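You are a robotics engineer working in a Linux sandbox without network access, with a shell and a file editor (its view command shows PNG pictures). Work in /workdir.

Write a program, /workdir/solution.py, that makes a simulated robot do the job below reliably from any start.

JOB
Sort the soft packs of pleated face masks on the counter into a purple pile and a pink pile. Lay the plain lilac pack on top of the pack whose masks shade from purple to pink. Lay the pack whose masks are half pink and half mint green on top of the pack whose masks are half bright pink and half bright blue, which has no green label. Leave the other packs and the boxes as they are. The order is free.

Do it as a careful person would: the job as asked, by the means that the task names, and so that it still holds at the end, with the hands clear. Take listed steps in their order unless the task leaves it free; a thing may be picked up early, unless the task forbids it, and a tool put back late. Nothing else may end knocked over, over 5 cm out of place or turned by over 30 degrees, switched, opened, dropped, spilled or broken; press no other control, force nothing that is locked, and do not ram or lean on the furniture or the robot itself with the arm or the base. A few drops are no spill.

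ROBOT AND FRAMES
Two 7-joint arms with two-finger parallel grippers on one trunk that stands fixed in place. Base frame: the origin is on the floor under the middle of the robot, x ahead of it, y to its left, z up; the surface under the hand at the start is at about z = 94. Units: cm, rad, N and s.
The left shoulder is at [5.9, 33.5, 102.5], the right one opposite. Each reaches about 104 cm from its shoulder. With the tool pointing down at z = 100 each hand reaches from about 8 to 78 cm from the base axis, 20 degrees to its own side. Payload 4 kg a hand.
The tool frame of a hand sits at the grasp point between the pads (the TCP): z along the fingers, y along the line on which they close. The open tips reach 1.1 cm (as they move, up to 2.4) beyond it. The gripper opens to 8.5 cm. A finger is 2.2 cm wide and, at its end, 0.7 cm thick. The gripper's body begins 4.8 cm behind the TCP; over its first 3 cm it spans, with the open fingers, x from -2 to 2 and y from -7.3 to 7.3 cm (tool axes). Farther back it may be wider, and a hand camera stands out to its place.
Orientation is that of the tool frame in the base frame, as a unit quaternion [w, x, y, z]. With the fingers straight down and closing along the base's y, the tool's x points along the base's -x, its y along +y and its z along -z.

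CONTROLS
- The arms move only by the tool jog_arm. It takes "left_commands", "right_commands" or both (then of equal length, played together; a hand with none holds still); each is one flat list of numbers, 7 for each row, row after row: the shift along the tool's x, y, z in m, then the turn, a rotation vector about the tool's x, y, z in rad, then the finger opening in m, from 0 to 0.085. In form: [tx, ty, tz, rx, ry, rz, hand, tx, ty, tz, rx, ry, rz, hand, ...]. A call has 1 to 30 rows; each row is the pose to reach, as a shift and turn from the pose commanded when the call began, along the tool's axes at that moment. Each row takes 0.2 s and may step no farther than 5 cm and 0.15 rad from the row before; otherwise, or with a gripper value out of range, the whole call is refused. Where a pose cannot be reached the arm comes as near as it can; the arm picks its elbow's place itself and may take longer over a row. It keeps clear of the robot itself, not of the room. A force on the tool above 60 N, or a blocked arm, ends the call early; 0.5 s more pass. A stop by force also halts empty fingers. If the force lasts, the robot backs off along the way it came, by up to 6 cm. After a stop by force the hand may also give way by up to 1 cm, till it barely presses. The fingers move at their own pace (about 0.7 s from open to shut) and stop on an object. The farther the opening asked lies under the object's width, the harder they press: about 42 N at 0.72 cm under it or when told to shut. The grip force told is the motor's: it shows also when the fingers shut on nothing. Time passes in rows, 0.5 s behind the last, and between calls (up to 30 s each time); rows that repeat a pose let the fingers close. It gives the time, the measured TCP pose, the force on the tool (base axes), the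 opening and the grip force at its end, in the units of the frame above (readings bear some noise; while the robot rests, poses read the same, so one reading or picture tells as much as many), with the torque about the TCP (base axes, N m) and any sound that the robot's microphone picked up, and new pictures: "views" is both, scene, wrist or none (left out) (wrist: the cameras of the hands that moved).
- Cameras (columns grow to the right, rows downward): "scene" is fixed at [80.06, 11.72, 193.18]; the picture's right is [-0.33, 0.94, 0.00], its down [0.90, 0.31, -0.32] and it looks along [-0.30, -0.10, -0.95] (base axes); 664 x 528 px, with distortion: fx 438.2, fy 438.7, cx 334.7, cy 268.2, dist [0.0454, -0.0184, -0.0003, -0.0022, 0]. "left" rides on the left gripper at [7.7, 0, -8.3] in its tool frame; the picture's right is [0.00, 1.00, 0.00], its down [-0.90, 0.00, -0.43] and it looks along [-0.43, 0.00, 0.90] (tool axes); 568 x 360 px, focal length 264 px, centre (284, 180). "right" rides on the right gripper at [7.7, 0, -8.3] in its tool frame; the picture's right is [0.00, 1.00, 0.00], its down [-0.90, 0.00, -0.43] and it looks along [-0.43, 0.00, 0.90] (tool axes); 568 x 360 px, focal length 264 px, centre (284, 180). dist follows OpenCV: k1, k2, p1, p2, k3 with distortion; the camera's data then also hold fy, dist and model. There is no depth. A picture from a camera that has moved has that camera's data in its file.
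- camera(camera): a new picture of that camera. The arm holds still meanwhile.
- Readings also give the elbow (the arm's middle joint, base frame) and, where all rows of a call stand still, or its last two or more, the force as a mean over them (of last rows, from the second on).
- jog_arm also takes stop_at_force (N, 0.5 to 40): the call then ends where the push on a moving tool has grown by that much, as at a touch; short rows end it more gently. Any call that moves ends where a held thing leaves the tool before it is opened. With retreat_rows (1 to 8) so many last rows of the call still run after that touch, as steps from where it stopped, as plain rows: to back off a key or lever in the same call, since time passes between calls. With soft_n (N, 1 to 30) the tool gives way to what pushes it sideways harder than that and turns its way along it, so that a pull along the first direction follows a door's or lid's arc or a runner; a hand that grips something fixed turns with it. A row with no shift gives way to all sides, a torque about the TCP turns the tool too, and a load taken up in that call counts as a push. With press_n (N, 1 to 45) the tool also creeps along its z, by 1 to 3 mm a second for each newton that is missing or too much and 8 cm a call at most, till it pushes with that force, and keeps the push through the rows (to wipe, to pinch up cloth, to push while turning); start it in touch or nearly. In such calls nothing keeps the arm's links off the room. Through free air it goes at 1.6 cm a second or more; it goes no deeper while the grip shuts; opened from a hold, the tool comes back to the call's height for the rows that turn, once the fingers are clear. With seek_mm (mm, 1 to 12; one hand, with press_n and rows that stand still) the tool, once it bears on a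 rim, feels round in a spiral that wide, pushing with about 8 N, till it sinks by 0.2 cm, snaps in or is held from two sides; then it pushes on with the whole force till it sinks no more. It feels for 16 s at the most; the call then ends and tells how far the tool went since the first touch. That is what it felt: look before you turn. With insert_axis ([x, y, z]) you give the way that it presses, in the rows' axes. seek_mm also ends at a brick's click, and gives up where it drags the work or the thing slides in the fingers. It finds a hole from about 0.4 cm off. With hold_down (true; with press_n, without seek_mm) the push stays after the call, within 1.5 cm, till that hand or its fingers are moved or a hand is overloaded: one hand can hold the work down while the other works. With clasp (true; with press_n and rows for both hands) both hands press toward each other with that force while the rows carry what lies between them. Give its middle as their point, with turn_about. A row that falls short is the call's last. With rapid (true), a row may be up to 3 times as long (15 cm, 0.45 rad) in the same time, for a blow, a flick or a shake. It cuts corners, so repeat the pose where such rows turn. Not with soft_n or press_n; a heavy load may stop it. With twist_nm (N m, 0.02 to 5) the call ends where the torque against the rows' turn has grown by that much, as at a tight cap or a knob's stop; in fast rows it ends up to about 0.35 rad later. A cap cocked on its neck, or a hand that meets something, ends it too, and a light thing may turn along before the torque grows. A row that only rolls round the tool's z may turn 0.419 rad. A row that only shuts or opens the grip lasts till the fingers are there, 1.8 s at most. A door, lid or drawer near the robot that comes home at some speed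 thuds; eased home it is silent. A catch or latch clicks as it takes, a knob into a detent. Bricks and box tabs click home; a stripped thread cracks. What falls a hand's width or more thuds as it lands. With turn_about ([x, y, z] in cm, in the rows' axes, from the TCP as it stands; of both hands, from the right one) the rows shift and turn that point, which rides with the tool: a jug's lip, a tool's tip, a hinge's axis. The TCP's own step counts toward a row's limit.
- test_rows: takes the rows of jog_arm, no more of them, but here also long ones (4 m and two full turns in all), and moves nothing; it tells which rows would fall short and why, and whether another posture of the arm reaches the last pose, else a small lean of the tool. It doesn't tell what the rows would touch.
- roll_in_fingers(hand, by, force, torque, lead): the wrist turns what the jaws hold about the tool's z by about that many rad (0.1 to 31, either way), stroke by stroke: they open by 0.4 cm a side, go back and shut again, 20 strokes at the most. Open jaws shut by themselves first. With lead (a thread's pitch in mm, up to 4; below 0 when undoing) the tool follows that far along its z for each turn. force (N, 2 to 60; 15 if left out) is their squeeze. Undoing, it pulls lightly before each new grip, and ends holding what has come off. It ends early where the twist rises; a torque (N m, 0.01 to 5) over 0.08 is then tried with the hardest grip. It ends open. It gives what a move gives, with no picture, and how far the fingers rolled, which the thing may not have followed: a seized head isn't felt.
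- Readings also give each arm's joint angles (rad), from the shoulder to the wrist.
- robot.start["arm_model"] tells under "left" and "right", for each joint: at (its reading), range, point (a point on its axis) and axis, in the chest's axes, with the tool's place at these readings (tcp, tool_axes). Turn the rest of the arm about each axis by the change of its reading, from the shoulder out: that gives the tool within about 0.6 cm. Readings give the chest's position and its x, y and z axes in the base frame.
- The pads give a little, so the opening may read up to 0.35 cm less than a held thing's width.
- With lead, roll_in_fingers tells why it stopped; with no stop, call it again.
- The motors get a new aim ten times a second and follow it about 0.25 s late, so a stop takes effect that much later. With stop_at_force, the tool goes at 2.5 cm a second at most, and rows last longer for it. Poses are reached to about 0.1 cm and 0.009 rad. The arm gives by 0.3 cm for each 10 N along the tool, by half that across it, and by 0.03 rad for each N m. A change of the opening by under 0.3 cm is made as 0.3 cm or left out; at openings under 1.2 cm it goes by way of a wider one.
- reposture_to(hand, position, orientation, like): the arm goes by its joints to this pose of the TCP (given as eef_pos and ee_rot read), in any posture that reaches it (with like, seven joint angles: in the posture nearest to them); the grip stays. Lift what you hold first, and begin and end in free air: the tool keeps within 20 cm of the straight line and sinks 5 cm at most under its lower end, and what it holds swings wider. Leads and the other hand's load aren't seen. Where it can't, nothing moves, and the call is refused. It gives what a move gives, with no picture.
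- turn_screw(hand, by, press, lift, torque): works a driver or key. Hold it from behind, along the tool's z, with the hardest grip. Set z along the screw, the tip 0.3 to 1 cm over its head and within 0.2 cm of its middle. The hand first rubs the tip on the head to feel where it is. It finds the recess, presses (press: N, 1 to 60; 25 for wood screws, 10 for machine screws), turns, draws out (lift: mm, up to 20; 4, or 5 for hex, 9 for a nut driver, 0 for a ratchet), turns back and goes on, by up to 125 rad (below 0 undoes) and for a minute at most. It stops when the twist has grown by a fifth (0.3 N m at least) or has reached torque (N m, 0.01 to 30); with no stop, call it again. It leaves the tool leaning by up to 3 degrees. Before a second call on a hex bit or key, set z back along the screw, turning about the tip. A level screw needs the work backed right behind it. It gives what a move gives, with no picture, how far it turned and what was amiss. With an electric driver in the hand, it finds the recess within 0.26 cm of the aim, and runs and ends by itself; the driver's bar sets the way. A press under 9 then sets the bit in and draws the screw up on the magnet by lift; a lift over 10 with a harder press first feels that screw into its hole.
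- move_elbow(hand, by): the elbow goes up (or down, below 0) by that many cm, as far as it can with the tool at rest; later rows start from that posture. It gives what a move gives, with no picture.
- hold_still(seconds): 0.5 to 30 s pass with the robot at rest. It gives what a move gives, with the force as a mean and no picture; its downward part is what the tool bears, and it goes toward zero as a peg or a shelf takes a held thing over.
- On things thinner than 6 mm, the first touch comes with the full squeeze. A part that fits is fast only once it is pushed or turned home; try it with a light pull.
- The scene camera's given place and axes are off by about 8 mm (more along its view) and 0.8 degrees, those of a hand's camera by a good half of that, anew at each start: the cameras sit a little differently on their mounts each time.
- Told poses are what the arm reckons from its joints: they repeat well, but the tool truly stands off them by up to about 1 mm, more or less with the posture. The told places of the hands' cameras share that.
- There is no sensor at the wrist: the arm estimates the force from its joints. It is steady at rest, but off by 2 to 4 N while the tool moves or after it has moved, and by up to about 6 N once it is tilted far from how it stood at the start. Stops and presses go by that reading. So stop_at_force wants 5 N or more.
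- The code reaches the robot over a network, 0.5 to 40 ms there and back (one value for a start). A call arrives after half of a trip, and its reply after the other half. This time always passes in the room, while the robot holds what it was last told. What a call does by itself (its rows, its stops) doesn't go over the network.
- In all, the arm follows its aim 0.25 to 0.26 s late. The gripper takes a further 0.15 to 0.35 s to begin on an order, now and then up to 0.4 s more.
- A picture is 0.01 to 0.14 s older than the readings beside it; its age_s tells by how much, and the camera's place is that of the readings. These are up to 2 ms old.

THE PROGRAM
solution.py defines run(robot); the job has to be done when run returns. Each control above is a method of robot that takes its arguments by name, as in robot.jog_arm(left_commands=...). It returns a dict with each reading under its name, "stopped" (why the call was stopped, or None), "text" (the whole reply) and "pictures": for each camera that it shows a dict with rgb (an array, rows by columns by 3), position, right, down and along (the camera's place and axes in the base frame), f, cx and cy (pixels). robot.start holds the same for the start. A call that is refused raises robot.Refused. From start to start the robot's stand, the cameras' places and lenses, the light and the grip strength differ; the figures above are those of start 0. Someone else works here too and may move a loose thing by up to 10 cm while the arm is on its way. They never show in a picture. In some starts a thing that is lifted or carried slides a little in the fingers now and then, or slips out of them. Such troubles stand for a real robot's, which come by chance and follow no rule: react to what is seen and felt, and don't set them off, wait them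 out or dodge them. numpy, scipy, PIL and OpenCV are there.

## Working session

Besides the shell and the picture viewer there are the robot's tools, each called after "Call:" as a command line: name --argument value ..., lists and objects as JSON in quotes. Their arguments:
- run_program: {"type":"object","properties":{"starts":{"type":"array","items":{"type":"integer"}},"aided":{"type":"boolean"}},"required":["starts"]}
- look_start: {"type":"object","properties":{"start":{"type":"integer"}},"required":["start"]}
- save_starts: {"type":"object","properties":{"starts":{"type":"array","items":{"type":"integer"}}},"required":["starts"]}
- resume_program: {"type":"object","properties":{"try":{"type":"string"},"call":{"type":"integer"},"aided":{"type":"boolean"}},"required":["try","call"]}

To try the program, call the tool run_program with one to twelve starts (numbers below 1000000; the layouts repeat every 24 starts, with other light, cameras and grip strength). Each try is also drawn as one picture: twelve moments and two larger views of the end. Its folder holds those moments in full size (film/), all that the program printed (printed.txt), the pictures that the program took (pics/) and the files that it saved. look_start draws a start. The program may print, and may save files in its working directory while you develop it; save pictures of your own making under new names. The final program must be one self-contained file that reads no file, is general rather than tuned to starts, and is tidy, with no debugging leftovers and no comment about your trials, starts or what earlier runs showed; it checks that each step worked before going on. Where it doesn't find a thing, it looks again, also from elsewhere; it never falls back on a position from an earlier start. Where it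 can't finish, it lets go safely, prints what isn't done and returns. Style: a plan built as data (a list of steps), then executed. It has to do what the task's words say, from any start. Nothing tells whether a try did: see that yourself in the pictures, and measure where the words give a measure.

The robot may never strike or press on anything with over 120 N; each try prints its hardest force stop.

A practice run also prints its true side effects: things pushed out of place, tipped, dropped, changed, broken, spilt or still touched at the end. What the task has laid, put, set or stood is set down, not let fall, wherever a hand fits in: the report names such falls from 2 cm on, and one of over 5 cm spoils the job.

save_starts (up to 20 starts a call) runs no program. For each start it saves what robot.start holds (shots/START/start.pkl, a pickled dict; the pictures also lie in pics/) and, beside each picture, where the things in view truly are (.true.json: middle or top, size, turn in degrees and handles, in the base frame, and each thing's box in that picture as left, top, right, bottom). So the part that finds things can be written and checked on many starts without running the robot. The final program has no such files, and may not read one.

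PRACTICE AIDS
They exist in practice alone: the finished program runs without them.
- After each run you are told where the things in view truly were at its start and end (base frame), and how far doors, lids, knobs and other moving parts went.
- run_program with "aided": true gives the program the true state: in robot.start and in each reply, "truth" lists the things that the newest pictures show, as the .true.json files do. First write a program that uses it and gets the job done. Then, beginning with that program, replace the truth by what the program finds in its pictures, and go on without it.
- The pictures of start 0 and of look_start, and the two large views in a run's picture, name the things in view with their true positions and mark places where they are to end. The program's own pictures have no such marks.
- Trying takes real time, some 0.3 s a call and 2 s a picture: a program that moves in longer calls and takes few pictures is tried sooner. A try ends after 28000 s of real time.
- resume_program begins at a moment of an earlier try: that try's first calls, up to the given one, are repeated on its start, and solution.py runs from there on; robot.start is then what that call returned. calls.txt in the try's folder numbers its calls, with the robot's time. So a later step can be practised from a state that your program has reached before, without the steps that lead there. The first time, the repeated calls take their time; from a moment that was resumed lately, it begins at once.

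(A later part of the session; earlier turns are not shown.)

Call:
run_program --starts '[48,49,50,51,52,53,54,55]' --aided true

```text
start 48: the program ran to its end; ended at 112 s after 58 calls; force stops 0; side effects: none; picture: runs/039_start48/film.png
truly, at the start (base frame, cm): lilac mask pack middle [40.0, 22.0, 101.3], turned -90.0 degrees; purple and pink mask pack middle [71.6, -4.8, 96.2], turned 23.0 degrees; pink and green mask pack middle [40.1, -6.0, 100.5], turned -90.0 degrees; pink and blue mask pack middle [78.2, 21.3, 96.0], turned 101.0 degrees; soap box middle [38.5, 22.0, 99.1], turned -90.0 degrees; soap box middle [45.5, 22.0, 99.1], turned -90.0 degrees; pink sweets box middle [38.5, -6.0, 96.7], turned 0.0 degrees; soap box middle [38.5, 22.0, 95.7], turned -90.0 degrees; berry chew bar middle [40.5, -6.0, 95.2], turned 0.0 degrees; soap box middle [45.5, 22.0, 95.7], turned -90.0 degrees; berry chew bar middle [43.0, -6.0, 95.2], turned 1.0 degrees; kitchen scale tare button middle [45.9, 42.5, 95.9], slid to -0.0 (shut 0.0, open 0.2); kitchen scale middle [54.5, 48.0, 94.9], turned -90.0 degrees
truly, at the end (base frame, cm): lilac mask pack middle [71.7, -5.0, 97.3]; purple and pink mask pack middle [71.3, -4.9, 96.1], turned 24.0 degrees; pink and green mask pack middle [78.8, 20.8, 97.1]; pink and blue mask pack middle [77.6, 21.7, 95.9], turned 101.0 degrees; kitchen scale tare button middle [45.9, 42.5, 95.9], slid to -0.0 (shut 0.0, open 0.2); kitchen scale middle [54.5, 48.0, 94.9], turned -90.0 degrees; soap box middle [45.5, 22.0, 99.1], turned -90.0 degrees; soap box middle [38.5, 22.0, 99.1], turned -90.0 degrees; soap box middle [45.5, 22.0, 95.7], turned -90.0 degrees; soap box middle [38.5, 22.0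, 95.7], turned -90.0 degrees
truly, parts that move: kitchen scale tare button slides from 0 (shut) to 2 (open) mm: -0 at the start, -0 to -0 on the way, -0 at the end
Done: the lilac pack on the purple and pink pack.
Done: the pink and green pack on the pink and blue pack.

start 49: the program ran to its end; ended at 118 s after 65 calls; force stops 0; side effects: none; picture: runs/039_start49/film.png
truly, at the start (base frame, cm): lilac mask pack middle [35.0, 17.0, 101.3], turned -90.0 degrees; purple and pink mask pack middle [66.6, -9.8, 96.2], turned 23.0 degrees; pink and green mask pack middle [35.1, -11.0, 100.5], turned -90.0 degrees; pink and blue mask pack middle [73.2, 16.3, 96.0], turned 101.0 degrees; soap box middle [33.5, 17.0, 99.1], turned -90.0 degrees; soap box middle [40.5, 17.0, 99.1], turned -90.0 degrees; soap box middle [33.5, 17.0, 95.7], turned -90.0 degrees; soap box middle [40.5, 17.0, 95.7], turned -90.0 degrees; pink sweets box middle [33.5, -11.0, 96.7], turned 0.0 degrees; berry chew bar middle [35.5, -11.0, 95.2], turned 0.0 degrees; berry chew bar middle [38.0, -11.0, 95.2], turned 1.0 degrees; berry chew bar middle [33.0, -11.0, 95.2], turned -1.0 degrees; kitchen scale tare button middle [40.9, 37.5, 95.9], slid to -0.0 (shut 0.0, open 0.2); kitchen scale middle [49.5, 43.0, 94.9], turned -90.0 degrees; green-label mask pack middle [67.0, -2.1, 95.5], turned 6.0 degrees; green-label mask pack middle [69.4, 27.8, 95.2], turned 95.0 degrees
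truly, at the end (base frame, cm): lilac mask pack middle [66.6, -10.5, 97.3]; purple and pink mask pack middle [66.3, -9.9, 96.1], turned 24.0 degrees; pink and green mask pack middle [73.1, 16.8, 97.0]; pink and blue mask pack middle [73.0, 16.6, 95.9], turned 100.0 degrees; kitchen scale tare button middle [40.9, 37.5, 95.9], slid to -0.0 (shut 0.0, open 0.2); kitchen scale middle [49.5, 43.0, 94.9], turned -90.0 degrees; soap box middle [40.5, 17.0, 99.1], turned -90.0 degrees; soap box middle [33.5, 17.0, 99.1], turned -90.0 degrees; soap box middle [40.5, 17.0, 95.7], turned -90.0 degrees
truly, parts that move: kitchen scale tare button slides from 0 (shut) to 2 (open) mm: -0 at the start, -0 to -0 on the way, -0 at the end
take failed: the lilac pack is out of this grip's reach
Done: the lilac pack on the purple and pink pack.
Done: the pink and green pack on the pink and blue pack.

start 50: the program ran to its end; ended at 104 s after 59 calls; force stops 0; side effects: none; picture: runs/039_start50/film.png
truly, at the start (base frame, cm): lilac mask pack middle [45.0, 17.0, 101.3], turned -90.0 degrees; purple and pink mask pack middle [76.6, -9.8, 96.2], turned 23.0 degrees; pink and green mask pack middle [45.1, -11.0, 100.5], turned -90.0 degrees; pink and blue mask pack middle [83.2, 16.3, 96.0], turned 101.0 degrees; pink sweets box middle [43.5, -11.0, 96.7], turned 0.0 degrees; berry chew bar middle [45.5, -11.0, 95.2], turned 0.0 degrees; berry chew bar middle [48.0, -11.0, 95.2], turned 1.0 degrees; soap box middle [43.5, 17.0, 99.1], turned -90.0 degrees; soap box middle [43.5, 17.0, 95.7], turned -90.0 degrees; soap box middle [50.5, 17.0, 99.1], turned -90.0 degrees; soap box middle [50.5, 17.0, 95.7], turned -90.0 degrees; kitchen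 scale tare button middle [50.9, 37.5, 95.9], slid to -0.0 (shut 0.0, open 0.2)
truly, at the end (base frame, cm): lilac mask pack middle [77.6, -10.2, 97.9]; purple and pink mask pack middle [76.4, -9.9, 96.1], turned 24.0 degrees; pink and green mask pack middle [82.9, 16.6, 97.0]; pink and blue mask pack middle [83.0, 16.6, 95.9], turned 100.0 degrees; kitchen scale tare button middle [50.9, 37.5, 95.9], slid to -0.0 (shut 0.0, open 0.2); kitchen scale middle [59.5, 43.0, 94.9], turned -90.0 degrees; soap box middle [43.5, 17.0, 99.1], turned -90.0 degrees; soap box middle [50.5, 17.0, 99.1], turned -90.0 degrees; soap box middle [43.5, 17.0, 95.7], turned -90.0 degrees; soap box middle [50.5, 17.0, 95.7], turned -90.0 degrees; pink sweets box middle [43.5, -11.0, 96.7], turned 0.0 degrees
truly, parts that move: kitchen scale tare button slides from 0 (shut) to 2 (open) mm: -0 at the start, -0 to -0 on the way, -0 at the end
Done: the lilac pack on the purple and pink pack.
Done: the pink and green pack on the pink and blue pack.

start 51: the program ran to its end; ended at 103 s after 58 calls; force stops 0; side effects: none; picture: runs/039_start51/film.png
truly, at the start (base frame, cm): lilac mask pack middle [40.0, 17.0, 101.3], turned -90.0 degrees; purple and pink mask pack middle [71.6, -9.8, 96.2], turned 23.0 degrees; pink and green mask pack middle [40.1, -11.0, 100.5], turned -90.0 degrees; pink and blue mask pack middle [78.2, 16.3, 96.0], turned 101.0 degrees; soap box middle [38.5, 17.0, 99.1], turned -90.0 degrees; soap box middle [45.5, 17.0, 99.1], turned -90.0 degrees; pink sweets box middle [38.5, -11.0, 96.7], turned 0.0 degrees; soap box middle [38.5, 17.0, 95.7], turned -90.0 degrees; berry chew bar middle [40.5, -11.0, 95.2], turned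 0.0 degrees; berry chew bar middle [43.0, -11.0, 95.2], turned 1.0 degrees; soap box middle [45.5, 17.0, 95.7], turned -90.0 degrees; kitchen scale tare button middle [45.9, 37.5, 95.9], slid to -0.0 (shut 0.0, open 0.2); kitchen scale middle [54.5, 43.0, 94.9], turned -90.0 degrees; green-label mask pack middle [72.0, -2.1, 95.5], turned 6.0 degrees
truly, at the end (base frame, cm): lilac mask pack middle [69.6, -11.8, 96.9]; purple and pink mask pack middle [71.4, -9.9, 96.2], turned 23.0 degrees; pink and green mask pack middle [78.5, 17.1, 97.0]; pink and blue mask pack middle [78.1, 16.6, 95.9], turned 100.0 degrees; kitchen scale tare button middle [45.9, 37.5, 95.9], slid to -0.0 (shut 0.0, open 0.2); kitchen scale middle [54.5, 43.0, 94.9], turned -90.0 degrees; soap box middle [45.5, 17.0, 99.1], turned -90.0 degrees; soap box middle [38.5, 17.0, 99.1], turned -90.0 degrees; soap box middle [45.5, 17.0, 95.7], turned -90.0 degrees; soap box middle [38.5, 17.0, 95.7], turned -90.0 degrees
truly, parts that move: kitchen scale tare button slides from 0 (shut) to 2 (open) mm: -0 at the start, -0 to -0 on the way, -0 at the end
!! 22 46.0 ['left hand out of reach, approached as far as the arm can: row 8 (row 8: joint 1, 5 at its end (1 is at the shoulder); short by 0.2']
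Done: the lilac pack on the purple and pink pack.
Done: the pink and green pack on the pink and blue pack.

start 52: the program ran to its end; ended at 110 s after 60 calls; force stops 0; side effects: none; picture: runs/039_start52/film.png
truly, at the start (base frame, cm): lilac mask pack middle [40.0, 22.0, 101.3], turned -90.0 degrees; purple and pink mask pack middle [71.6, -4.8, 96.2], turned 23.0 degrees; pink and green mask pack middle [40.1, -6.0, 100.5], turned -90.0 degrees; pink and blue mask pack middle [78.2, 21.3, 96.0], turned 101.0 degrees; soap box middle [45.5, 22.0, 99.1], turned -90.0 degrees; pink sweets box middle [38.5, -6.0, 96.7], turned 0.0 degrees; berry chew bar middle [43.0, -6.0, 95.2], turned 1.0 degrees; berry chew bar middle [40.5, -6.0, 95.2], turned 0.0 degrees; berry chew bar middle [38.0, -6.0, 95.2], turned -1.0 degrees; soap box middle [45.5, 22.0, 95.7], turned -90.0 degrees; kitchen scale tare button middle [45.9, 42.5, 95.9], slid to -0.0 (shut 0.0, open 0.2); green-label mask pack middle [72.0, 2.9, 95.5], turned 6.0 degrees; kitchen scale middle [54.5, 48.0, 94.9], turned -90.0 degrees; green-label mask pack middle [74.4, 32.8, 95.2], turned 95.0 degrees; kids mask pack middle [83.2, -6.2, 96.4], turned 128.0 degrees
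truly, at the end (base frame, cm): lilac mask pack middle [71.3, -5.3, 97.3]; purple and pink mask pack middle [71.3, -4.9, 96.1], turned 24.0 degrees; pink and green mask pack middle [78.2, 21.5, 97.0]; pink and blue mask pack middle [78.0, 21.6, 96.0], turned 100.0 degrees; kitchen scale tare button middle [45.9, 42.5, 95.9], slid to -0.0 (shut 0.0, open 0.2); kitchen scale middle [54.5, 48.0, 94.9], turned -90.0 degrees; soap box middle [45.5, 22.0, 99.1], turned -90.0 degrees; soap box middle [38.5, 22.0, 99.1], turned -90.0 degrees; soap box middle [45.5, 22.0, 95.7], turned -90.0 degrees; soap box middle [38.5, 22.0, 95.7], turned -90.0 degrees
truly, parts that move: kitchen scale tare button slides from 0 (shut) to 2 (open) mm: -0 at the start, -0 to -0 on the way, -0 at the end
Done: the lilac pack on the purple and pink pack.
Done: the pink and green pack on the pink and blue pack.

start 53: the program ran to its end; ended at 154 s after 76 calls; force stops 0; side effects: none; picture: runs/039_start53/film.png
truly, at the start (base frame, cm): lilac mask pack middle [35.0, 17.0, 101.3], turned -90.0 degrees; purple and pink mask pack middle [66.6, -9.8, 96.2], turned 23.0 degrees; pink and green mask pack middle [35.1, -11.0, 100.5], turned -90.0 degrees; pink and blue mask pack middle [73.2, 16.3, 96.0], turned 101.0 degrees; soap box middle [33.5, 17.0, 99.1], turned -90.0 degrees; soap box middle [40.5, 17.0, 99.1], turned -90.0 degrees; pink sweets box middle [33.5, -11.0, 96.7], turned 0.0 degrees; berry chew bar middle [35.5, -11.0, 95.2], turned 0.0 degrees; berry chew bar middle [33.0, -11.0, 95.2], turned -1.0 degrees; berry chew bar middle [38.0, -11.0, 95.2], turned 1.0 degrees; soap box middle [33.5, 17.0, 95.7], turned -90.0 degrees;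 soap box middle [40.5, 17.0, 95.7], turned -90.0 degrees; kitchen scale tare button middle [40.9, 37.5, 95.9], slid to -0.0 (shut 0.0, open 0.2); kitchen scale middle [49.5, 43.0, 94.9], turned -90.0 degrees; green-label mask pack middle [67.0, -2.1, 95.5], turned 6.0 degrees; green-label mask pack middle [69.4, 27.8, 95.2], turned 95.0 degrees
truly, at the end (base frame, cm): lilac mask pack middle [63.6, -10.6, 96.4]; purple and pink mask pack middle [65.0, -10.6, 95.7]; pink and green mask pack middle [74.2, 15.5, 97.1]; pink and blue mask pack middle [73.2, 16.4, 95.9], turned 100.0 degrees; kitchen scale tare button middle [40.9, 37.5, 95.9], slid to -0.0 (shut 0.0, open 0.2); kitchen scale middle [49.5, 43.0, 94.9], turned -90.0 degrees; soap box middle [40.5, 17.0, 99.1], turned -90.0 degrees; soap box middle [33.5, 16.9, 99.1], turned -90.0 degrees; soap box middle [40.5, 17.0, 95.7], turned -90.0 degrees; soap box middle [33.5, 17.0, 95.7], turned -90.0 degrees
truly, parts that move: kitchen scale tare button slides from 0 (shut) to 2 (open) mm: -0 at the start, -0 to -0 on the way, -0 at the end
take failed: the lilac pack is out of this grip's reach
take failed: the lilac pack is out of this grip's reach
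take failed: the lilac pack is out of this grip's reach
take failed: the lilac pack is out of this grip's reach
Done: the lilac pack on the purple and pink pack.
Done: the pink and green pack on the pink and blue pack.

start 54: the program ran to its end; ended at 121 s after 65 calls; force stops 0; side effects: none; picture: runs/039_start54/film.png
truly, at the start (base frame, cm): lilac mask pack middle [45.0, 17.0, 101.3], turned -90.0 degrees; purple and pink mask pack middle [76.6, -9.8, 96.2], turned 23.0 degrees; pink and green mask pack middle [45.1, -11.0, 100.5], turned -90.0 degrees; pink and blue mask pack middle [83.2, 16.3, 96.0], turned 101.0 degrees; soap box middle [43.5, 17.0, 99.1], turned -90.0 degrees; soap box middle [43.5, 17.0, 95.7], turned -90.0 degrees; pink sweets box middle [43.5, -11.0, 96.7], turned 0.0 degrees; soap box middle [50.5, 17.0, 99.1], turned -90.0 degrees; berry chew bar middle [43.0, -11.0, 95.2], turned -1.0 degrees; berry chew bar middle [45.5, -11.0, 95.2], turned 0.0 degrees; soap box middle [50.5, 17.0, 95.7], turned -90.0 degrees; berry chew bar middle [48.0, -11.0, 95.2], turned 1.0 degrees; kitchen scale tare button middle [50.9, 37.5, 95.9], slid to -0.0 (shut 0.0, open 0.2); kitchen scale middle [59.5, 43.0, 94.9], turned -90.0 degrees
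truly, at the end (base frame, cm): lilac mask pack middle [76.4, -10.4, 97.3]; purple and pink mask pack middle [76.3, -9.9, 96.1], turned 24.0 degrees; pink and green mask pack middle [82.5, 19.3, 96.7]; pink and blue mask pack middle [83.0, 16.7, 95.9], turned 100.0 degrees; kitchen scale tare button middle [50.9, 37.5, 95.9], slid to -0.0 (shut 0.0, open 0.2); kitchen scale middle [59.5, 43.0, 94.9], turned -90.0 degrees; soap box middle [43.5, 17.0, 99.1], turned -90.0 degrees; soap box middle [50.5, 17.0, 99.1], turned -90.0 degrees; soap box middle [43.5, 17.0, 95.7], turned -90.0 degrees; soap box middle [50.5, 17.0, 95.7], turned -90.0 degrees; pink sweets box middle [43.5, -11.0, 96.7], turned 0.0 degrees
truly, parts that move: kitchen scale tare button slides from 0 (shut) to 2 (open) mm: -0 at the start, -0 to -0 on the way, -0 at the end
!! 53 102.6 ['right hand out of reach, approached as far as the arm can: row 27 (row 27: joint 4 at its end (1 is at the shoulder); short by 0.8']
let_go failed: the right arm fell short of its aim
Done: the lilac pack on the purple and pink pack.
Done: the pink and green pack on the pink and blue pack.

start 55: the program ran to its end; ended at 103 s after 59 calls; force stops 0; side effects: none; picture: runs/039_start55/film.png
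truly, at the start (base frame, cm): lilac mask pack middle [40.0, 17.0, 101.3], turned -90.0 degrees; purple and pink mask pack middle [71.6, -9.8, 96.2], turned 23.0 degrees; pink and green mask pack middle [40.1, -11.0, 100.5], turned -90.0 degrees; pink and blue mask pack middle [78.2, 16.3, 96.0], turned 101.0 degrees; soap box middle [38.5, 17.0, 99.1], turned -90.0 degrees; soap box middle [45.5, 17.0, 99.1], turned -90.0 degrees; soap box middle [38.5, 17.0, 95.7], turned -90.0 degrees; soap box middle [45.5, 17.0, 95.7], turned -90.0 degrees; pink sweets box middle [38.5, -11.0, 96.7], turned 0.0 degrees; kitchen scale tare button middle [45.9, 37.5, 95.9], slid to -0.0 (shut 0.0, open 0.2); berry chew bar middle [40.5, -11.0, 95.2], turned 0.0 degrees; berry chew bar middle [43.0, -11.0, 95.2], turned 1.0 degrees; kitchen scale middle [54.5, 43.0, 94.9], turned -90.0 degrees; green-label mask pack middle [74.4, 27.8, 95.2], turned 95.0 degrees; green-label mask pack middle [72.0, -2.1, 95.5], turned 6.0 degrees
truly, at the end (base frame, cm): lilac mask pack middle [72.2, -10.0, 97.7]; purple and pink mask pack middle [71.4, -9.9, 96.1], turned 24.0 degrees; pink and green mask pack middle [78.8, 15.9, 97.1]; pink and blue mask pack middle [78.0, 16.6, 95.9], turned 100.0 degrees; kitchen scale tare button middle [45.9, 37.5, 95.9], slid to -0.0 (shut 0.0, open 0.2); kitchen scale middle [54.5, 43.0, 94.9], turned -90.0 degrees; soap box middle [45.5, 17.0, 99.1], turned -90.0 degrees; soap box middle [38.5, 17.0, 99.1], turned -90.0 degrees; soap box middle [45.5, 17.0, 95.7], turned -90.0 degrees; soap box middle [38.5, 17.0, 95.7], turned -90.0 degrees; pink sweets box middle [38.5, -11.0, 96.7], turned 0.0 degrees
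truly, parts that move: kitchen scale tare button slides from 0 (shut) to 2 (open) mm: -0 at the start, -0 to -0 on the way, -0 at the end
Done: the lilac pack on the purple and pink pack.
Done: the pink and green pack on the pink and blue pack.
```

```bash
cd /workdir && python3 dev/ly.py 039; cat runs/039_start53/trace.txt | cut -c1-200 | head -70
```

```text
039_start48 l [50  0  0] | d 3.2 p -0 | lay d 2.9 p -2 e -0.0 0.4 -1 | END 0.2 0.3 -1 | END 0.2 0.3 -1
039_start49 l [ 42   0 180][ 42   0 180] | d 3.1 p -3 | lay d 2.9 p -0 e 0.4 0.2 -4 | END 0.7 0.0 -6 | END 0.7 0.0 -6
039_start50 l [ 42   0 180] | d 2.2 p -0 | lay d 1.7 p 3 e 0.5 0.9 -3 | END 0.7 0.9 -4 | END 0.7 1.0 -4
039_start51 l [ 42   0 180] | d 2.8 p -0 | lay d 2.6 p -13 e 0.5 -2.1 -15 | END 1.1 -2.4 -18 | END 1.1 -2.4 -17
039_start52 l [ 50   0 180] | d 3.5 p -3 | lay d 3.2 p 1 e -0.0 -0.1 -3 | END 0.3 -0.2 -5 | END 0.3 -0.2 -5
039_start53 l [ 42   0 180][ 50   0 180][ 50   0 180][ 50   0 180][65  0] | d -1.6 p -84 | lay d 1.9 p -48 e -0.5 0.5 -2 | END -0.7 -1.1 5
039_start54 l [ 50   0 180] | d 3.6 p -4 | lay d 3.3 p -3 e 0.3 0.2 -8 | END 0.5 -0.0 -8 | END 0.5 -0.0 -8
039_start55 l [ 42   0 180] | d 3.4 p -2 | lay d 3.3 p 1 e -0.1 0.5 0 | END 0.3 0.5 1 | END 0.4 0.6 1
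039_start48 r [50  0  0] | d 2.4 p -3 | lay d 2.2 p 5 e 1.1 -0.9 -4 | END 1.0 -0.9 -4 | END 1.0 -1.0 -3
039_start49 r [35  0  0] | d 3.8 p -3 | lay d 3.6 p -3 e -0.2 0.1 4 | END 0.3 0.3 4 | END 0.2 0.3 4
039_start50 r [35  0  0] | d 3.6 p -2 | lay d 3.5 p -1 e -0.1 0.2 2 | END 0.0 0.1 2 | END 0.0 0.0 3
039_start51 r [35  0  0] | d 3.7 p -3 | lay d 3.7 p -1 e -0.2 0.5 3 | END 0.6 0.6 5 | END 0.6 0.6 5
039_start52 r [50  0  0] | d 3.7 p 2 | lay d 3.5 p 0 e -0.3 -0.1 -0 | END 0.2 -0.0 0 | END 0.2 -0.0 1
039_start53 r [42  0  0] | d 3.1 p 3 | lay d 2.9 p 6 e 0.2 -1.1 -3 | END 0.9 -1.1 -3 | END 0.9 -1.1 -3
039_start54 r [35  0  0] | d 3.8 p -2 | lay d 3.6 p -4 e -0.2 1.0 5 | END -8.1 1.6 8 | END -9.1 1.7 9
039_start55 r [35  0  0] | d 3.2 p -4 | lay d 2.9 p -0 e 0.6 -0.7 2 | END 0.6 -0.7 2 | END 0.6 -0.7 2
1 survey repo 5.9 left [ 42.8  45.9 128.8] op 8.53 F [-2.5, -1.9, -0.4] 
2 survey repo 10.8 right [ 42.9 -41.6 129. ] op 8.53 F [0.4, 1.4, 1.0] 
   fit 4 lilac [ 34.9  17.  101.8  -0.1] [-0.01 -0.02 -0.02  9.    0.55  0.64] foot [ 22.44  17.02 101.97]
   fit 4 purple and pink [ 66.5  -9.8  96.6 113.2] [ 0.08 -0.21 -0.33  9.    0.85  0.74] foot [ 71.37 -21.19  97.02]
5 choose_grip repo 19.5 left [ 22.8  17.  120.2] op 8.53 F [0.4, -0.9, -0.5] 
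GRIP left EdgeGrip [ 42   0 180]
   fit 7 lilac [ 34.9  16.7 102.   -0.5] [ 0.    0.01 -0.1   9.    0.82  0.64] foot [ 22.39  16.86 102.41]
8 survey repo 24.6 left [ 42.7  46.  128.9] op 8.53 F [-2.6, -1.5, -0.7] 
   fit 10 lilac [ 34.9  17.5 101.6  -0.4] [ 0.01 -0.02 -0.09  9.    0.57  0.61] foot [ 22.41  17.56 101.8 ]
   fit 10 purple and pink [ 66.5  -9.8  96.6 113. ] [ 0.08 -0.21 -0.39  9.    0.83  0.77] foot [ 71.28 -21.1   97.23]
11 choose_grip repo 32.6 left [ 23.   17.6 119.4] op 8.53 F [0.2, -1.6, -0.5] 
GRIP left EdgeGrip [ 50   0 180]
   fit 13 lilac [ 34.9  16.8 102.   -0.5] [-0.    0.   -0.12  9.    0.82  0.65] foot [ 22.39  16.87 102.51]
14 survey repo 37.3 left [ 42.8  46.  128.9] op 8.53 F [-3.3, -1.9, -0.7] 
   fit 16 lilac [ 35.   17.  101.8  -1. ] [ 0.   -0.01 -0.03  9.    0.57  0.62] foot [ 22.49  17.19 101.92]
   fit 16 purple and pink [ 66.5  -9.8  96.6 113.1] [ 0.08 -0.21 -0.37  9.    0.84  0.76] foot [ 71.3  -21.11  97.19]
17 choose_grip repo 45.5 left [ 23.1  17.2 119.5] op 8.53 F [0.4, -2.0, -1.0] 
GRIP left EdgeGrip [ 50   0 180]
   fit 19 lilac [ 34.8  16.7 102.   -0.6] [ 0.    0.01 -0.12  9.    0.81  0.65] foot [ 22.37  16.87 102.43]
20 survey repo 50.2 left [ 42.8  45.9 128.8] op 8.53 F [-2.7, -2.0, -1.0] 
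   fit 22 lilac [ 34.9  17.5 101.5  -0.5] [ 0.01 -0.01 -0.12  9.    0.56  0.62] foot [ 22.44  17.57 101.92]
   fit 22 purple and pink [ 66.5  -9.9  96.6 113.3] [ 0.08 -0.21 -0.37  9.    0.82  0.78] foot [ 71.33 -21.19  97.13]
23 choose_grip repo 58.2 left [ 23.   17.5 119.5] op 8.53 F [0.7, -1.5, -0.4] 
GRIP left EdgeGrip [ 50   0 180]
   fit 25 lilac [ 34.9  16.8 101.9  -0.5] [ 0.    0.01 -0.11  9.    0.82  0.63] foot [ 22.4   16.88 102.37]
26 survey repo 63.1 left [ 42.8  46.  128.9] op 8.53 F [-1.8, -1.6, -0.8] 
   fit 28 lilac [ 35.   17.5 101.5  -0.5] [ 0.01 -0.01 -0.1   9.    0.56  0.6 ] foot [ 22.48  17.6  101.85]
   fit 28 purple and pink [ 66.5  -9.8  96.6 113.3] [ 0.09 -0.2  -0.36  9.    0.84  0.76] foot [ 71.37 -21.13  97.09]
29 choose_grip repo 70.9 left [ 31.9  17.5 121.3] op 8.53 F [-0.6, -1.0, 0.7] 
GRIP left TopGrip [65  0]
   fit 31 lilac [ 35.1  16.8 101.8  -1.2] [ 0.02  0.04 -0.16  9.    0.7   0.6 ] foot [ 22.62  17.06 102.19]
32 take jog_ 73.5 left [ 32.2  16.8 104.8] op 7.04 F [-0.4, -1.2, 1.3] 
33 take jog_ 76.5 left [ 32.2  16.9 103. ] op 7.04 F [-0.8, -0.6, 1.5] stopped in row 12 (left hand): the force on the tool changed by as much as was asked; the commanded pose now lies on the row's li
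34 take jog_ 85.6 left [ 32.   17.  103.9] op 0.19 F [-1.3, 1.8, 10.4] 
35 lift jog_ 87.9 left [ 31.5  16.8 116.3] op 0.15 F [0.5, -1.6, -0.2] 
   fit 36 lilac [ 18.2  50.9  92.2 -61.7] [0.06 0.13 0.05 9.   0.31] foot [12.25 61.92 91.23]
37 carry jog_ 92.1 left [ 66.   -6.1 116.6] op 0.12 F [-1.7, -0.5, -0.5] 
   fit 39 purple and pink [ 66.2  -9.7  96.6 114.9] [ 0.09 -0.2  -0.36  9.    0.06  0.81] foot [ 71.34 -20.85  97.09]
40 lay jog_ 95.8 left [ 65.8  -6.3 100.7] op 0.15 F [-0.6, -0.1, 0.4] 
   fit 41 lilac [ 67.5  -7.7  97.9 -70.9] [-0.09  0.2  -0.5   9.    0.36] foot [ 63.55   3.75 101.07]
42 let_go jog_ 98.6 left [ 65.9  -6.6 100.2] op 7.04 F [-3.1, -0.8, -1.2] 
43 let_go jog_ 101.6 left [ 65.8  -6.5 116.9] op 7.01 F [-1.1, -0.5, 0.8] 
44 inspect jog_ 102.7 left [ 65.8  -6.5 117. ] op 8.53 F [-2.1, -1.1, 0.3] 
45 inspect repo 107.8 left [ 42.8  45.9 128.9] op 8.53 F [-3.1, -2.0, -0.5] 
   fit 47 lilac [ 63.8 -10.4  96.7 -61.5] [ 0.02  0.25 -0.04  9.    0.58  0.49] foot [57.81  0.54 96.6 ]
   fit 49 pink and green [ 34.9 -11.1 100.2   0.7] [ 0.   -0.01 -0.17  9.    0.68  0.64] foot [ 22.4  -11.27 100.85]
   fit 49 pink and blue [  73.2   16.4   96.5 -168.7] [-0.1   0.03 -0.06  9.    0.78  0.62] foot [85.41 18.88 97.95]
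50 choose_grip repo 116.7 right [ 22.8 -11.3 119.1] op 8.53 F [0.0, 1.8, 0.0] 
GRIP right EdgeGrip [42  0  0]
   fit 52 pink and green [ 35.1 -10.9 100.3  -0. ] [-0.03 -0.04 -0.07  9.    0.71  0.76] foot [ 22.59 -10.91 100.94]
53 take jog_ 118.8 right [ 28.  -14.9 108.6] op 8.53 F [1.0, 3.0, -1.4] 
   fit 55 pink and green [ 35.1 -10.8 100.3  -0. ] [-0.03 -0.04 -0.07  9.    0.83  0.72] foot [ 22.58 -10.83 100.94]
56 take jog_ 120.8 right [ 23.1 -10.8 101.8] op 8.53 F [-0.5, 2.4, -0.3] 
   fit 57 pink and green [ 34.9 -10.5 100.6   2. ] [-0.03  0.   -0.07  9.    0.72  0.5 ] foot [ 22.41 -10.92 101.18]
58 take jog_ 122.0 right [ 26.6 -10.8 101.9] op 8.53 F [-0.5, 2.8, -0.9] 
59 take jog_ 126.3 right [ 23.2 -10.8 102.8] op 0.43 F [1.4, 2.5, -1.0] 
60 lift jog_ 131.7 right [ 41.3 -10.2 126.9] op 0.4 F [-1.1, 3.8, -2.5] 
   fit 61 pink and green [75.4 23.3 98.5  9.7] [0.03 0.03 0.08 9.   0.21] foot [63.13 21.24 97.77]
62 carry jog_ 136.2 right [ 76.9  17.2 121.9] op 0.4 F [0.4, 2.2, -1.5] 
   fit 64 pink and blue [  73.2   16.4   96.5 -168.7] [-0.1   0.03 -0.06  9.    0.79  0.16] foot [85.45 18.9  97.95]
65 lay jog_ 142.4 right [62.3 14.2 99.1] op 0.37 F [0.4, 3.7, 0.8] 
   fit 66 pink and green [73.8 15.5 97.6 10. ] [ 0.1  -0.03 -0.5   9.    0.63] foot [61.8  13.37 98.49]
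67 let_go jog_ 144.6 right [ 63.5  14.3 100. ] op 4.56 F [-1.5, 2.7, -1.0] 
68 let_go jog_ 145.6 right [ 56.3  12.9 100.4] op 4.56 F [-0.1, 2.8, 0.8] 
   fit 69 pink and green [73.9 15.7 97.6  8.5] [ 0.1  -0.03 -0.5   9.    0.68] foot [61.89 13.92 98.49]
70 let_go jog_ 148.4 right [ 55.5  12.7 116.5] op 4.56 F [0.8, 3.9, -2.4] 
71 inspect jog_ 149.6 right [ 55.6  12.7 117.1] op 8.53 F [-1.9, 3.9, -0.8] 
72 inspect repo 153.9 right [ 42.8 -41.5 128.9] op 8.53 F [-0.3, 0.5, 1.6] 
   fit 74 pink and green [74.2 15.7 97.6  9. ] [ 0.07 -0.05 -0.    9.    0.72  0.68] foot [61.82 13.76 96.75]
   fit 76 lilac [ 63.7 -10.5  96.7 -61.4] [ 0.02  0.29 -0.1   9.    0.57  0.5 ] foot [57.75  0.43 96.85]
```

```bash
cd /workdir && cat runs/039_start54/trace.txt | cut -c1-260 | tail -42; echo; cat runs/039_start51/trace.txt | cut -c1-260 | head -32
```

```text
17 carry jog_ 36.9 left [ 79.2 -12.9 120.1] op 0.21 F [-0.1, -0.4, 1.7] 
   fit 19 purple and pink [ 77.  -10.   96.7 111.5] [ 0.03 -0.19  0.04  9.    0.15  0.74] foot [ 81.61 -21.61  96.12]
20 lay jog_ 42.8 left [ 73.9   0.5 100.3] op 0.21 F [1.2, 0.1, 1.1] 
   fit 21 lilac [ 77.4 -10.6  97.9 -78.7] [-0.03  0.19 -0.5   9.    0.5 ] foot [ 74.99   1.3  100.38]
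22 let_go jog_ 45.1 left [ 74.2  -0.4 101.5] op 4.51 F [0.7, -0.1, 0.7] 
23 let_go jog_ 46.2 left [ 71.6   6.3 101.9] op 4.51 F [0.3, -0.2, 0.5] 
   fit 24 lilac [ 77.1 -10.9  97.9 -76.6] [-0.03  0.19 -0.5   9.    0.6 ] foot [ 74.23   0.87 100.38]
25 let_go jog_ 49.1 left [ 71.3   7.2 118.1] op 4.51 F [0.4, -0.2, 1.9] 
26 inspect jog_ 50.3 left [ 71.2   7.2 118.1] op 8.53 F [0.7, 0.1, 1.4] 
27 inspect repo 55.4 left [ 42.8  45.9 128.9] op 8.53 F [0.2, 0.5, 1.4] 
   fit 29 lilac [ 76.7  -9.7  97.8 -75. ] [-0.07  0.25  0.25  9.    0.6   0.5 ] foot [73.46  2.27 97.6 ]
   fit 31 pink and green [ 45.5 -11.   99.9  -0.6] [-0.02 -0.03 -0.14  9.    0.79  0.52] foot [ 33.01 -10.81 100.64]
   fit 31 pink and blue [  83.4   16.6   96.2 -169.2] [-0.09  0.03 -0.08  9.    0.76  0.73] foot [95.63 18.95 97.7 ]
32 choose_grip repo 64.0 right [ 33.2 -10.8 119.4] op 8.53 F [0.6, -1.7, -0.4] 
GRIP right EdgeGrip [35  0  0]
   fit 34 pink and green [ 45.5 -11.1  99.8   0.9] [ 0.02 -0.07 -0.13  9.    0.77  0.69] foot [ 33.05 -11.32 100.18]
35 take jog_ 66.1 right [ 38.3 -15.2 108.4] op 8.53 F [1.3, -0.4, -0.5] 
   fit 37 pink and green [ 45.7 -11.   99.8   0.1] [ 0.02 -0.07 -0.13  9.    0.65  0.76] foot [ 33.21 -11.04 100.18]
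38 take jog_ 68.3 right [ 33.4 -11.  101.5] op 8.53 F [0.7, -0.4, -0.6] 
   fit 39 pink and green [ 45.4 -11.2 100.7  -2.8] [ 0.02 -0.08 -0.13  9.    0.75  0.53] foot [ 32.95 -10.58 101.11]
40 take jog_ 69.5 right [ 37.  -10.8 102.4] op 8.53 F [-1.3, -0.4, -2.0] 
41 take jog_ 73.9 right [ 33.9 -10.6 102.8] op 0.17 F [1.0, -0.1, -2.7] 
42 lift jog_ 79.0 right [ 51.8 -11.5 126.6] op 0.17 F [-1.2, -0.1, -1.9] 
   fit 43 pink and green [ 82.   25.8 101.2   7.6] [0.01 0.01 0.61 9.   0.15] foot [70.1  24.23 98.54]
44 carry jog_ 84.1 right [ 87.1  17.1 121.6] op 0.17 F [0.8, 1.8, -3.9] 
   fit 46 pink and blue [  83.1   16.8   96.2 -170.6] [-0.09  0.03 -0.08  9.    0.75  0.21] foot [95.47 18.85 97.7 ]
47 lay jog_ 90.5 right [72.2 14.9 98.9] op 0.17 F [0.7, 0.6, -1.5] 
   fit 48 pink and green [82.6 18.  97.3 16.2] [ 0.09 -0.03 -0.5   9.    0.53] foot [70.89 14.58 98.28]
49 let_go jog_ 92.8 right [73.4 15.  99.7] op 4.47 F [-0.5, 0.5, -1.4] 
50 let_go jog_ 93.9 right [ 66.2  13.9 100.2] op 4.47 F [0.4, 0.2, 0.3] 
   fit 51 pink and green [73.9 17.5 97.3 20.7] [ 0.09 -0.03 -0.5   9.    0.46] foot [62.55 13.23 98.28]
52 let_go jog_ 96.6 right [64.4 13.6 99.2] op 0.17 F [-0.5, -0.5, -0.8] 
53 lay jog_ 102.6 right [ 86.5  17.3 121. ] op 0.17 F [-0.1, -0.2, -2.9] right hand out of reach, approached as far as the arm can: row 27 (row 27: joint 4 at its end (1 is at the shoulder); short by 0.8 cm and 0.017 rad) 
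54 free_hand jog_ 108.9 right [72.2 14.9 98.9] op 0.13 F [-0.4, 0.5, 0.6] 
55 free_hand jog_ 111.2 right [73.4 15.1 99.7] op 4.47 F [-0.7, -0.8, -1.7] 
56 free_hand jog_ 112.4 right [ 66.1  13.9 100.2] op 4.47 F [1.1, -1.1, -1.3] 
57 free_hand jog_ 115.1 right [ 65.3  13.8 116.4] op 4.47 F [-1.2, -1.2, -1.8] 
58 survey jog_ 116.5 right [ 65.3  13.7 117. ] op 8.53 F [-2.0, -0.5, -1.7] 
59 survey repo 120.6 right [ 42.9 -41.5 129. ] op 8.53 F [-1.2, 2.3, -2.3] 
   fit 61 pink and green [82.8 19.8 96.9 27.3] [ 0.09 -0.1  -0.09  9.    0.68  0.64] foot [71.69 14.02 96.19]
   fit 63 pink and green [82.7 19.8 97.  28.9] [ 0.11 -0.11 -0.14  9.    0.69  0.62] foot [71.77 13.78 96.22]
   fit 65 lilac [ 76.4  -9.8  97.8 -74.2] [-0.06  0.23  0.26  9.    0.6   0.48] foot [73.04  2.17 97.41]

1 survey repo 5.8 left [ 42.8  45.9 128.9] op 8.51 F [1.5, -0.6, -0.5] 
2 survey repo 10.6 right [ 42.9 -41.5 129. ] op 8.51 F [0.1, 0.0, 0.0] 
   fit 4 lilac [ 40.1  16.7 101.7   2.1] [-0.04  0.   -0.11  9.    0.57  0.63] foot [ 27.64  16.21 102.66]
   fit 4 purple and pink [ 71.6  -9.9  96.5 112.9] [ 0.04 -0.19 -0.07  9.    0.82  0.8 ] foot [ 76.47 -21.44  96.25]
5 choose_grip repo 18.7 left [ 28.   16.2 120.8] op 8.51 F [0.9, 0.1, -0.4] 
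GRIP left EdgeGrip [ 42   0 180]
   fit 7 lilac [ 40.1  17.  101.7  -0.4] [ 0.03  0.02 -0.11  9.    0.76  0.58] foot [ 27.57  17.11 101.75]
8 take jog_ 20.4 left [ 33.   21.1 109.5] op 8.51 F [1.5, 0.0, -0.4] 
   fit 10 lilac [ 40.1  17.1 101.7  -0. ] [ 0.03  0.02 -0.11  9.    0.82  0.57] foot [ 27.57  17.12 101.75]
11 take jog_ 22.5 left [ 28.   17.1 102.6] op 8.51 F [1.1, -1.0, 1.2] 
   fit 12 lilac [ 39.8  17.3 101.8   0.8] [ 0.03  0.01 -0.11  9.    0.66  0.67] foot [ 27.27  17.1  101.85]
13 take jog_ 23.7 left [ 32.   17.1 102.7] op 8.51 F [-0.8, -1.5, -0.4] 
14 take jog_ 28.0 left [ 28.6  17.1 103.4] op 0.16 F [0.8, 0.2, 0.5] 
15 lift jog_ 33.3 left [ 46.7  17.4 127.5] op 0.16 F [1.2, -1.2, -1.2] 
   fit 16 lilac [86.7 36.6 84.3 18.8] [-0.03  0.15  0.03  9.    0.38] foot [74.86 32.57 84.57]
17 carry jog_ 38.1 left [ 74.  -13.2 119.7] op 0.16 F [2.3, -1.1, -0.5] 
   fit 19 purple and pink [ 71.7 -10.   96.5 112.9] [ 0.04 -0.19 -0.07  9.    0.19  0.78] foot [ 76.53 -21.55  96.25]
20 lay jog_ 43.7 left [ 68.3   0.5 100.4] op 0.16 F [1.9, -1.1, -0.1] 
   fit 21 lilac [ 69.7 -12.2  97.8 -85.2] [-0.04  0.19 -0.5   9.    0.53] foot [ 68.64  -0.07 100.32]
22 let_go jog_ 46.0 left [ 68.6  -0.3 101.3] op 4.51 F [0.9, -1.6, 0.2] left hand out of reach, approached as far as the arm can: row 8 (row 8: joint 1, 5 at its end (1 is at the shoulder); short by 0.2 cm and 0.052 rad) 
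23 let_go jog_ 46.9 left [ 65.8   6.2 101.8] op 4.51 F [1.9, -0.8, -0.5] 
   fit 24 lilac [ 69.2 -13.3  97.8 -85.1] [-0.04  0.19 -0.5   9.    0.64] foot [ 68.11  -1.15 100.32]
25 let_go jog_ 49.7 left [ 65.6   7.  118.1] op 4.51 F [2.2, -2.1, 2.0] 
26 inspect jog_ 51.0 left [ 65.6   7.  118.1] op 8.51 F [2.0, -2.0, 2.6] 
27 inspect repo 55.1 left [ 42.8  45.9 128.9] op 8.51 F [1.2, -1.1, 0.5] 
   fit 29 lilac [ 69.3 -11.5  97.5 -85.5] [-0.06  0.22  0.24  9.    0.61  0.52] foot [68.36  0.83 97.2 ]
   fit 31 pink and green [ 40.1 -11.4 100.    1. ] [-0.02 -0.04 -0.17  9.    0.72  0.59] foot [ 27.64 -11.65 100.96]
   fit 31 pink and blue [  78.3   16.5   95.8 -168.6] [-0.08  0.03 -0.08  9.    0.77  0.73] foot [90.53 18.95 97.22]
32 choose_grip repo 63.9 right [ 27.8 -11.6 119.7] op 8.51 F [1.6, -1.2, -1.1] 
GRIP right EdgeGrip [35  0  0]
   fit 34 pink and green [ 40.3 -11.3 100.1  -0.5] [-0.01 -0.08 -0.13  9.    0.72  0.75] foot [ 27.8  -11.19 100.84]
35 take jog_ 65.9 right [ 33.  -15.3 109. ] op 8.51 F [1.5, -1.0, 1.2] 
```

```bash
cd /workdir/dev && cat lg.py ff.py lt.py ks3.py fake.py; ls ../runs/039_start53 ../runs/039_start53/pics | head -30
```

```text
import pickle,sys,numpy as np
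from scipy.spatial.transform import Rotation
np.set_printoptions(precision=1,suppress=True,linewidth=200)
def load(run):
    L=[]
    with open(f'/workdir/runs/{run}/log.pkl','rb') as f:
        while 1:
            try:L.append(pickle.load(f))
            except EOFError:return L
def T(l,n):return ([t for t in l.get('truth',[]) if t['name'].startswith(n)] or [{}])[0]
def ends(t,tip):
    k=np.array(t['corners'])
    if np.linalg.norm(k[0]-k[1])>np.linalg.norm(k[1]-k[2]):k=np.roll(k,1,0)
    if np.linalg.norm(k[:2].mean(0)-tip)<np.linalg.norm(k[2:].mean(0)-tip):k=np.roll(k,2,0)
    return k
if __name__=='__main__':
    L=load(sys.argv[1]);h=sys.argv[2];n={'left':'lilac','right':'pink and g'}[h] if len(sys.argv)<4 else sys.argv[3];last=None
    for i,l in enumerate(L):
        p=np.array(l[h+'_eef_pos'])
        if l['control']=='camera' or (last is not None and np.abs(last-p).max()<.02):continue
        last=p;A=Rotation.from_quat(np.roll(l[h+'_ee_rot'],-1)).as_matrix();tip=p+2.4*A[:,2];t=T(l,n)
        u=A[:,2]*[1,1,0];u/=np.linalg.norm(u)+1e-9;M=np.array([u,np.cross([0,0,1],u),[0,0,1]])
        o=[i+1,l['step'][:6],round(l['time']),tip,l[h+'_opening']]
        if t:o+=['c',M@(t['centre']-tip)]
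        if 'corners' in t:k=ends(t,tip);o+=['flap',M@(k[:2].mean(0)-tip),'foot',M@(k[2]-tip),M@(k[3]-tip),t['top_z']]
        print(*o)
import sys;sys.path.insert(0,'/workdir/dev')
from vt2 import *
import lg
def feet(run):
    L=lg.load(run);n=int(run.split('start')[1])
    for h,k in(('left','lilac'),('right','pg')):
        I=[i for i,l in enumerate(L) if l['step']=='take' and l['cam']==h and L[i-1]['control']=='jog_arm']
        if len(I)>1:yield n,k,L[I[0]],L[I[1]]
if __name__=='__main__':
  ims=[]
  for run in sys.argv[1:]:
   for n,k,lh,ln in feet(run):
    x,y,z,*_=NOM[k];t=Pack(x+OFF[n%4][0],y+OFF[n%4][1],z,0,0,0,0);H,N=view(n,lh),view(n,ln)
    m=Matcher(KN[k],[H,N],0);p,s=m.improve(t,(0.4,.4,.5,2,0,.04,0),m.probes(0.2,[.06,.3,.15,.7],MASKS[0]+4));print(np.array(p),s)
    ims+=draw(H,lh,KN[k],[p,t],t.at(-9))+draw(N,ln,KN[k],[p,t],t.at(-9),11)
  mont(ims,4,1)
"""look_at_laid against the truth"""
from vt import *
import lg,sys
for r in [r for r in RUNS if r[:3] in sys.argv[1:]]:
    L=lg.load(r);n=int(r.split('start')[1]);B={}
    for i,l in enumerate(L[:-1]):
        if l['cam']=='left' and L[i+1]['cam']=='right':
            if l['step']=='survey' and not B:
                V=[view(n,l),view(n,L[i+1])];B={h:find_pack(k,V) for h,k in(('left',PURPLE_PINK),('right',PINK_BLUE))};o=[r,np.array(B['left'][2:]),np.array(B['right'][2:])]
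            if l['step']=='lay':
                h='left' if l['left_opening']<1 else 'right';b=B[h];k,tn,bn=(LILAC,'lilac','purple') if h=='left' else(PINK_MINT,'pink and g','pink and b')
                t=T(l,tn) or T(L[i+1],tn);tb=T(l,bn) or T(L[i+1],bn)
                if not tb:continue
                e=b._replace(z=b.z+1.1,yaw=wrap(b.yaw+180),slope=-b.slope,lean=-b.lean,bend=-.5);V=[view(n,l),view(n,L[i+1])];tr=np.subtract(t['centre'],tb['centre'])[:2];o+=['\n  ',h,tr]
                for W in(V,[V[h=='left']]):
                    m=Matcher(k,W);p,s=m.improve(e,(3,3,0,8,0,0,0),m.probes());o+=['err',np.subtract(p,b)[:2]-tr,'%.0f'%wrap(p.yaw-e.yaw),s]
    print(*o)
from ks import *
import time
np.set_printoptions(precision=2,suppress=True,linewidth=200)
def job(a):
    n,i=a;rig,J=mk(n);arm=rig.arms[i];o=[]
    for k in range(3):
        G,C=zip(*EdgeGrip.choices().items());paths=[whole_way(g,*J[i]) for g in G];t=time.time();c=arm._choices(paths,C)[0];path=paths[c.number]
        r=arm._room_along(c.angles[None],np.array([[p.point for p in path]]),np.array([[p.axes for p in path]]))
        o.append(f'{n} {arm.name} {np.array(G[c.number])} {r} {c.angles} {time.time()-t:.1f}')
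    return '\n'.join(o)
from multiprocessing import Pool
print(*Pool().map(job,[(n,i) for i in(0,1) for n in range(4)]),sep='\n')
"""Offline robot: kinematics only."""
import sys,os,time;sys.path.insert(0,'/workdir/dev')
from cam import load
import json
exec(open('/workdir/solution.py').read())
os.makedirs('/tmp/fk',exist_ok=True);os.chdir('/tmp/fk');os.system('rm -f log.pkl trace.txt')
class Fake:
    class Refused(Exception):pass
    def __init__(s,n):
        s.start=load(n);s.start['truth']=json.load(open(f'/workdir/shots/{n}/pics/000_scene.true.json'))['things'];s.L=dict(s.start);s.L['text']=''
        s.k={a.name:a.joints for a in Rig(s).arms}
    def set(s,h,q,p,A):
        x,y,z,w=Rotation.from_matrix(A).as_quat();s.L.update({h+'_joint angles':list(q),h+'_eef_pos':list(p),h+'_ee_rot':[w,x,y,z]});return s.L
    def camera(s,camera):return s.L
    def reposture_to(s,hand,position,orientation,like):
        return s.set(hand,like,position,Rotation.from_quat(np.roll(orientation,-1)).as_matrix())
    def jog_arm(s,**a):
        h='left' if 'left_commands' in a else 'right';R=np.reshape(a[h+'_commands'],(-1,7));assert len(R)<=30
        p0=np.array(s.L[h+'_eef_pos']);A0=Rotation.from_quat(np.roll(s.L[h+'_ee_rot'],-1)).as_matrix();q=np.array([s.L[h+'_joint angles']])
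        for r in R:
            p=p0+A0@r[:3]*100;A=A0@Rotation.from_rotvec(r[3:6]).as_matrix();q,m=s.k[h].solve(q,p[None],A[None],4)
            if m[0]>.5:print('miss',STEP,m)
        s.L[h+'_opening']=max(r[6]*100,.15);s.L['time']+=.2*len(R)+.5
        return s.set(h,q[0],p,A)
for n in map(int,sys.argv[1:]):
    t=time.time();LAST.clear();f=Fake(n);run(f);print(n,'cpu',round(time.time()-t,1),'t',f.L['time'])
../runs/039_start53:
calls.txt
film
film.png
log.pkl
pics
printed.txt
solution.py
trace.txt

../runs/039_start53/pics:
000_left.json
000_left.png
000_right.json
000_right.png
000_scene.json
000_scene.png
004_left.json
004_left.png
005_right.json
005_right.png
008_left.json
008_left.png
009_right.json
009_right.png
012_left.json
012_left.png
013_right.json
013_right.png
016_left.json
```

Call:
save_starts --starts '[48,49,50,51,52,53,54,55]'

```text
shots/48: start.pkl, pics/000_scene.true.json, pics/000_right.true.json, pics/000_left.true.json
shots/49: start.pkl, pics/000_scene.true.json, pics/000_right.true.json, pics/000_left.true.json
shots/50: start.pkl, pics/000_scene.true.json, pics/000_right.true.json, pics/000_left.true.json
shots/51: start.pkl, pics/000_scene.true.json, pics/000_right.true.json, pics/000_left.true.json
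shots/52: start.pkl, pics/000_scene.true.json, pics/000_right.true.json, pics/000_left.true.json
shots/53: start.pkl, pics/000_scene.true.json, pics/000_right.true.json, pics/000_left.true.json
shots/54: start.pkl, pics/000_scene.true.json, pics/000_right.true.json, pics/000_left.true.json
shots/55: start.pkl, pics/000_scene.true.json, pics/000_right.true.json, pics/000_left.true.json
```

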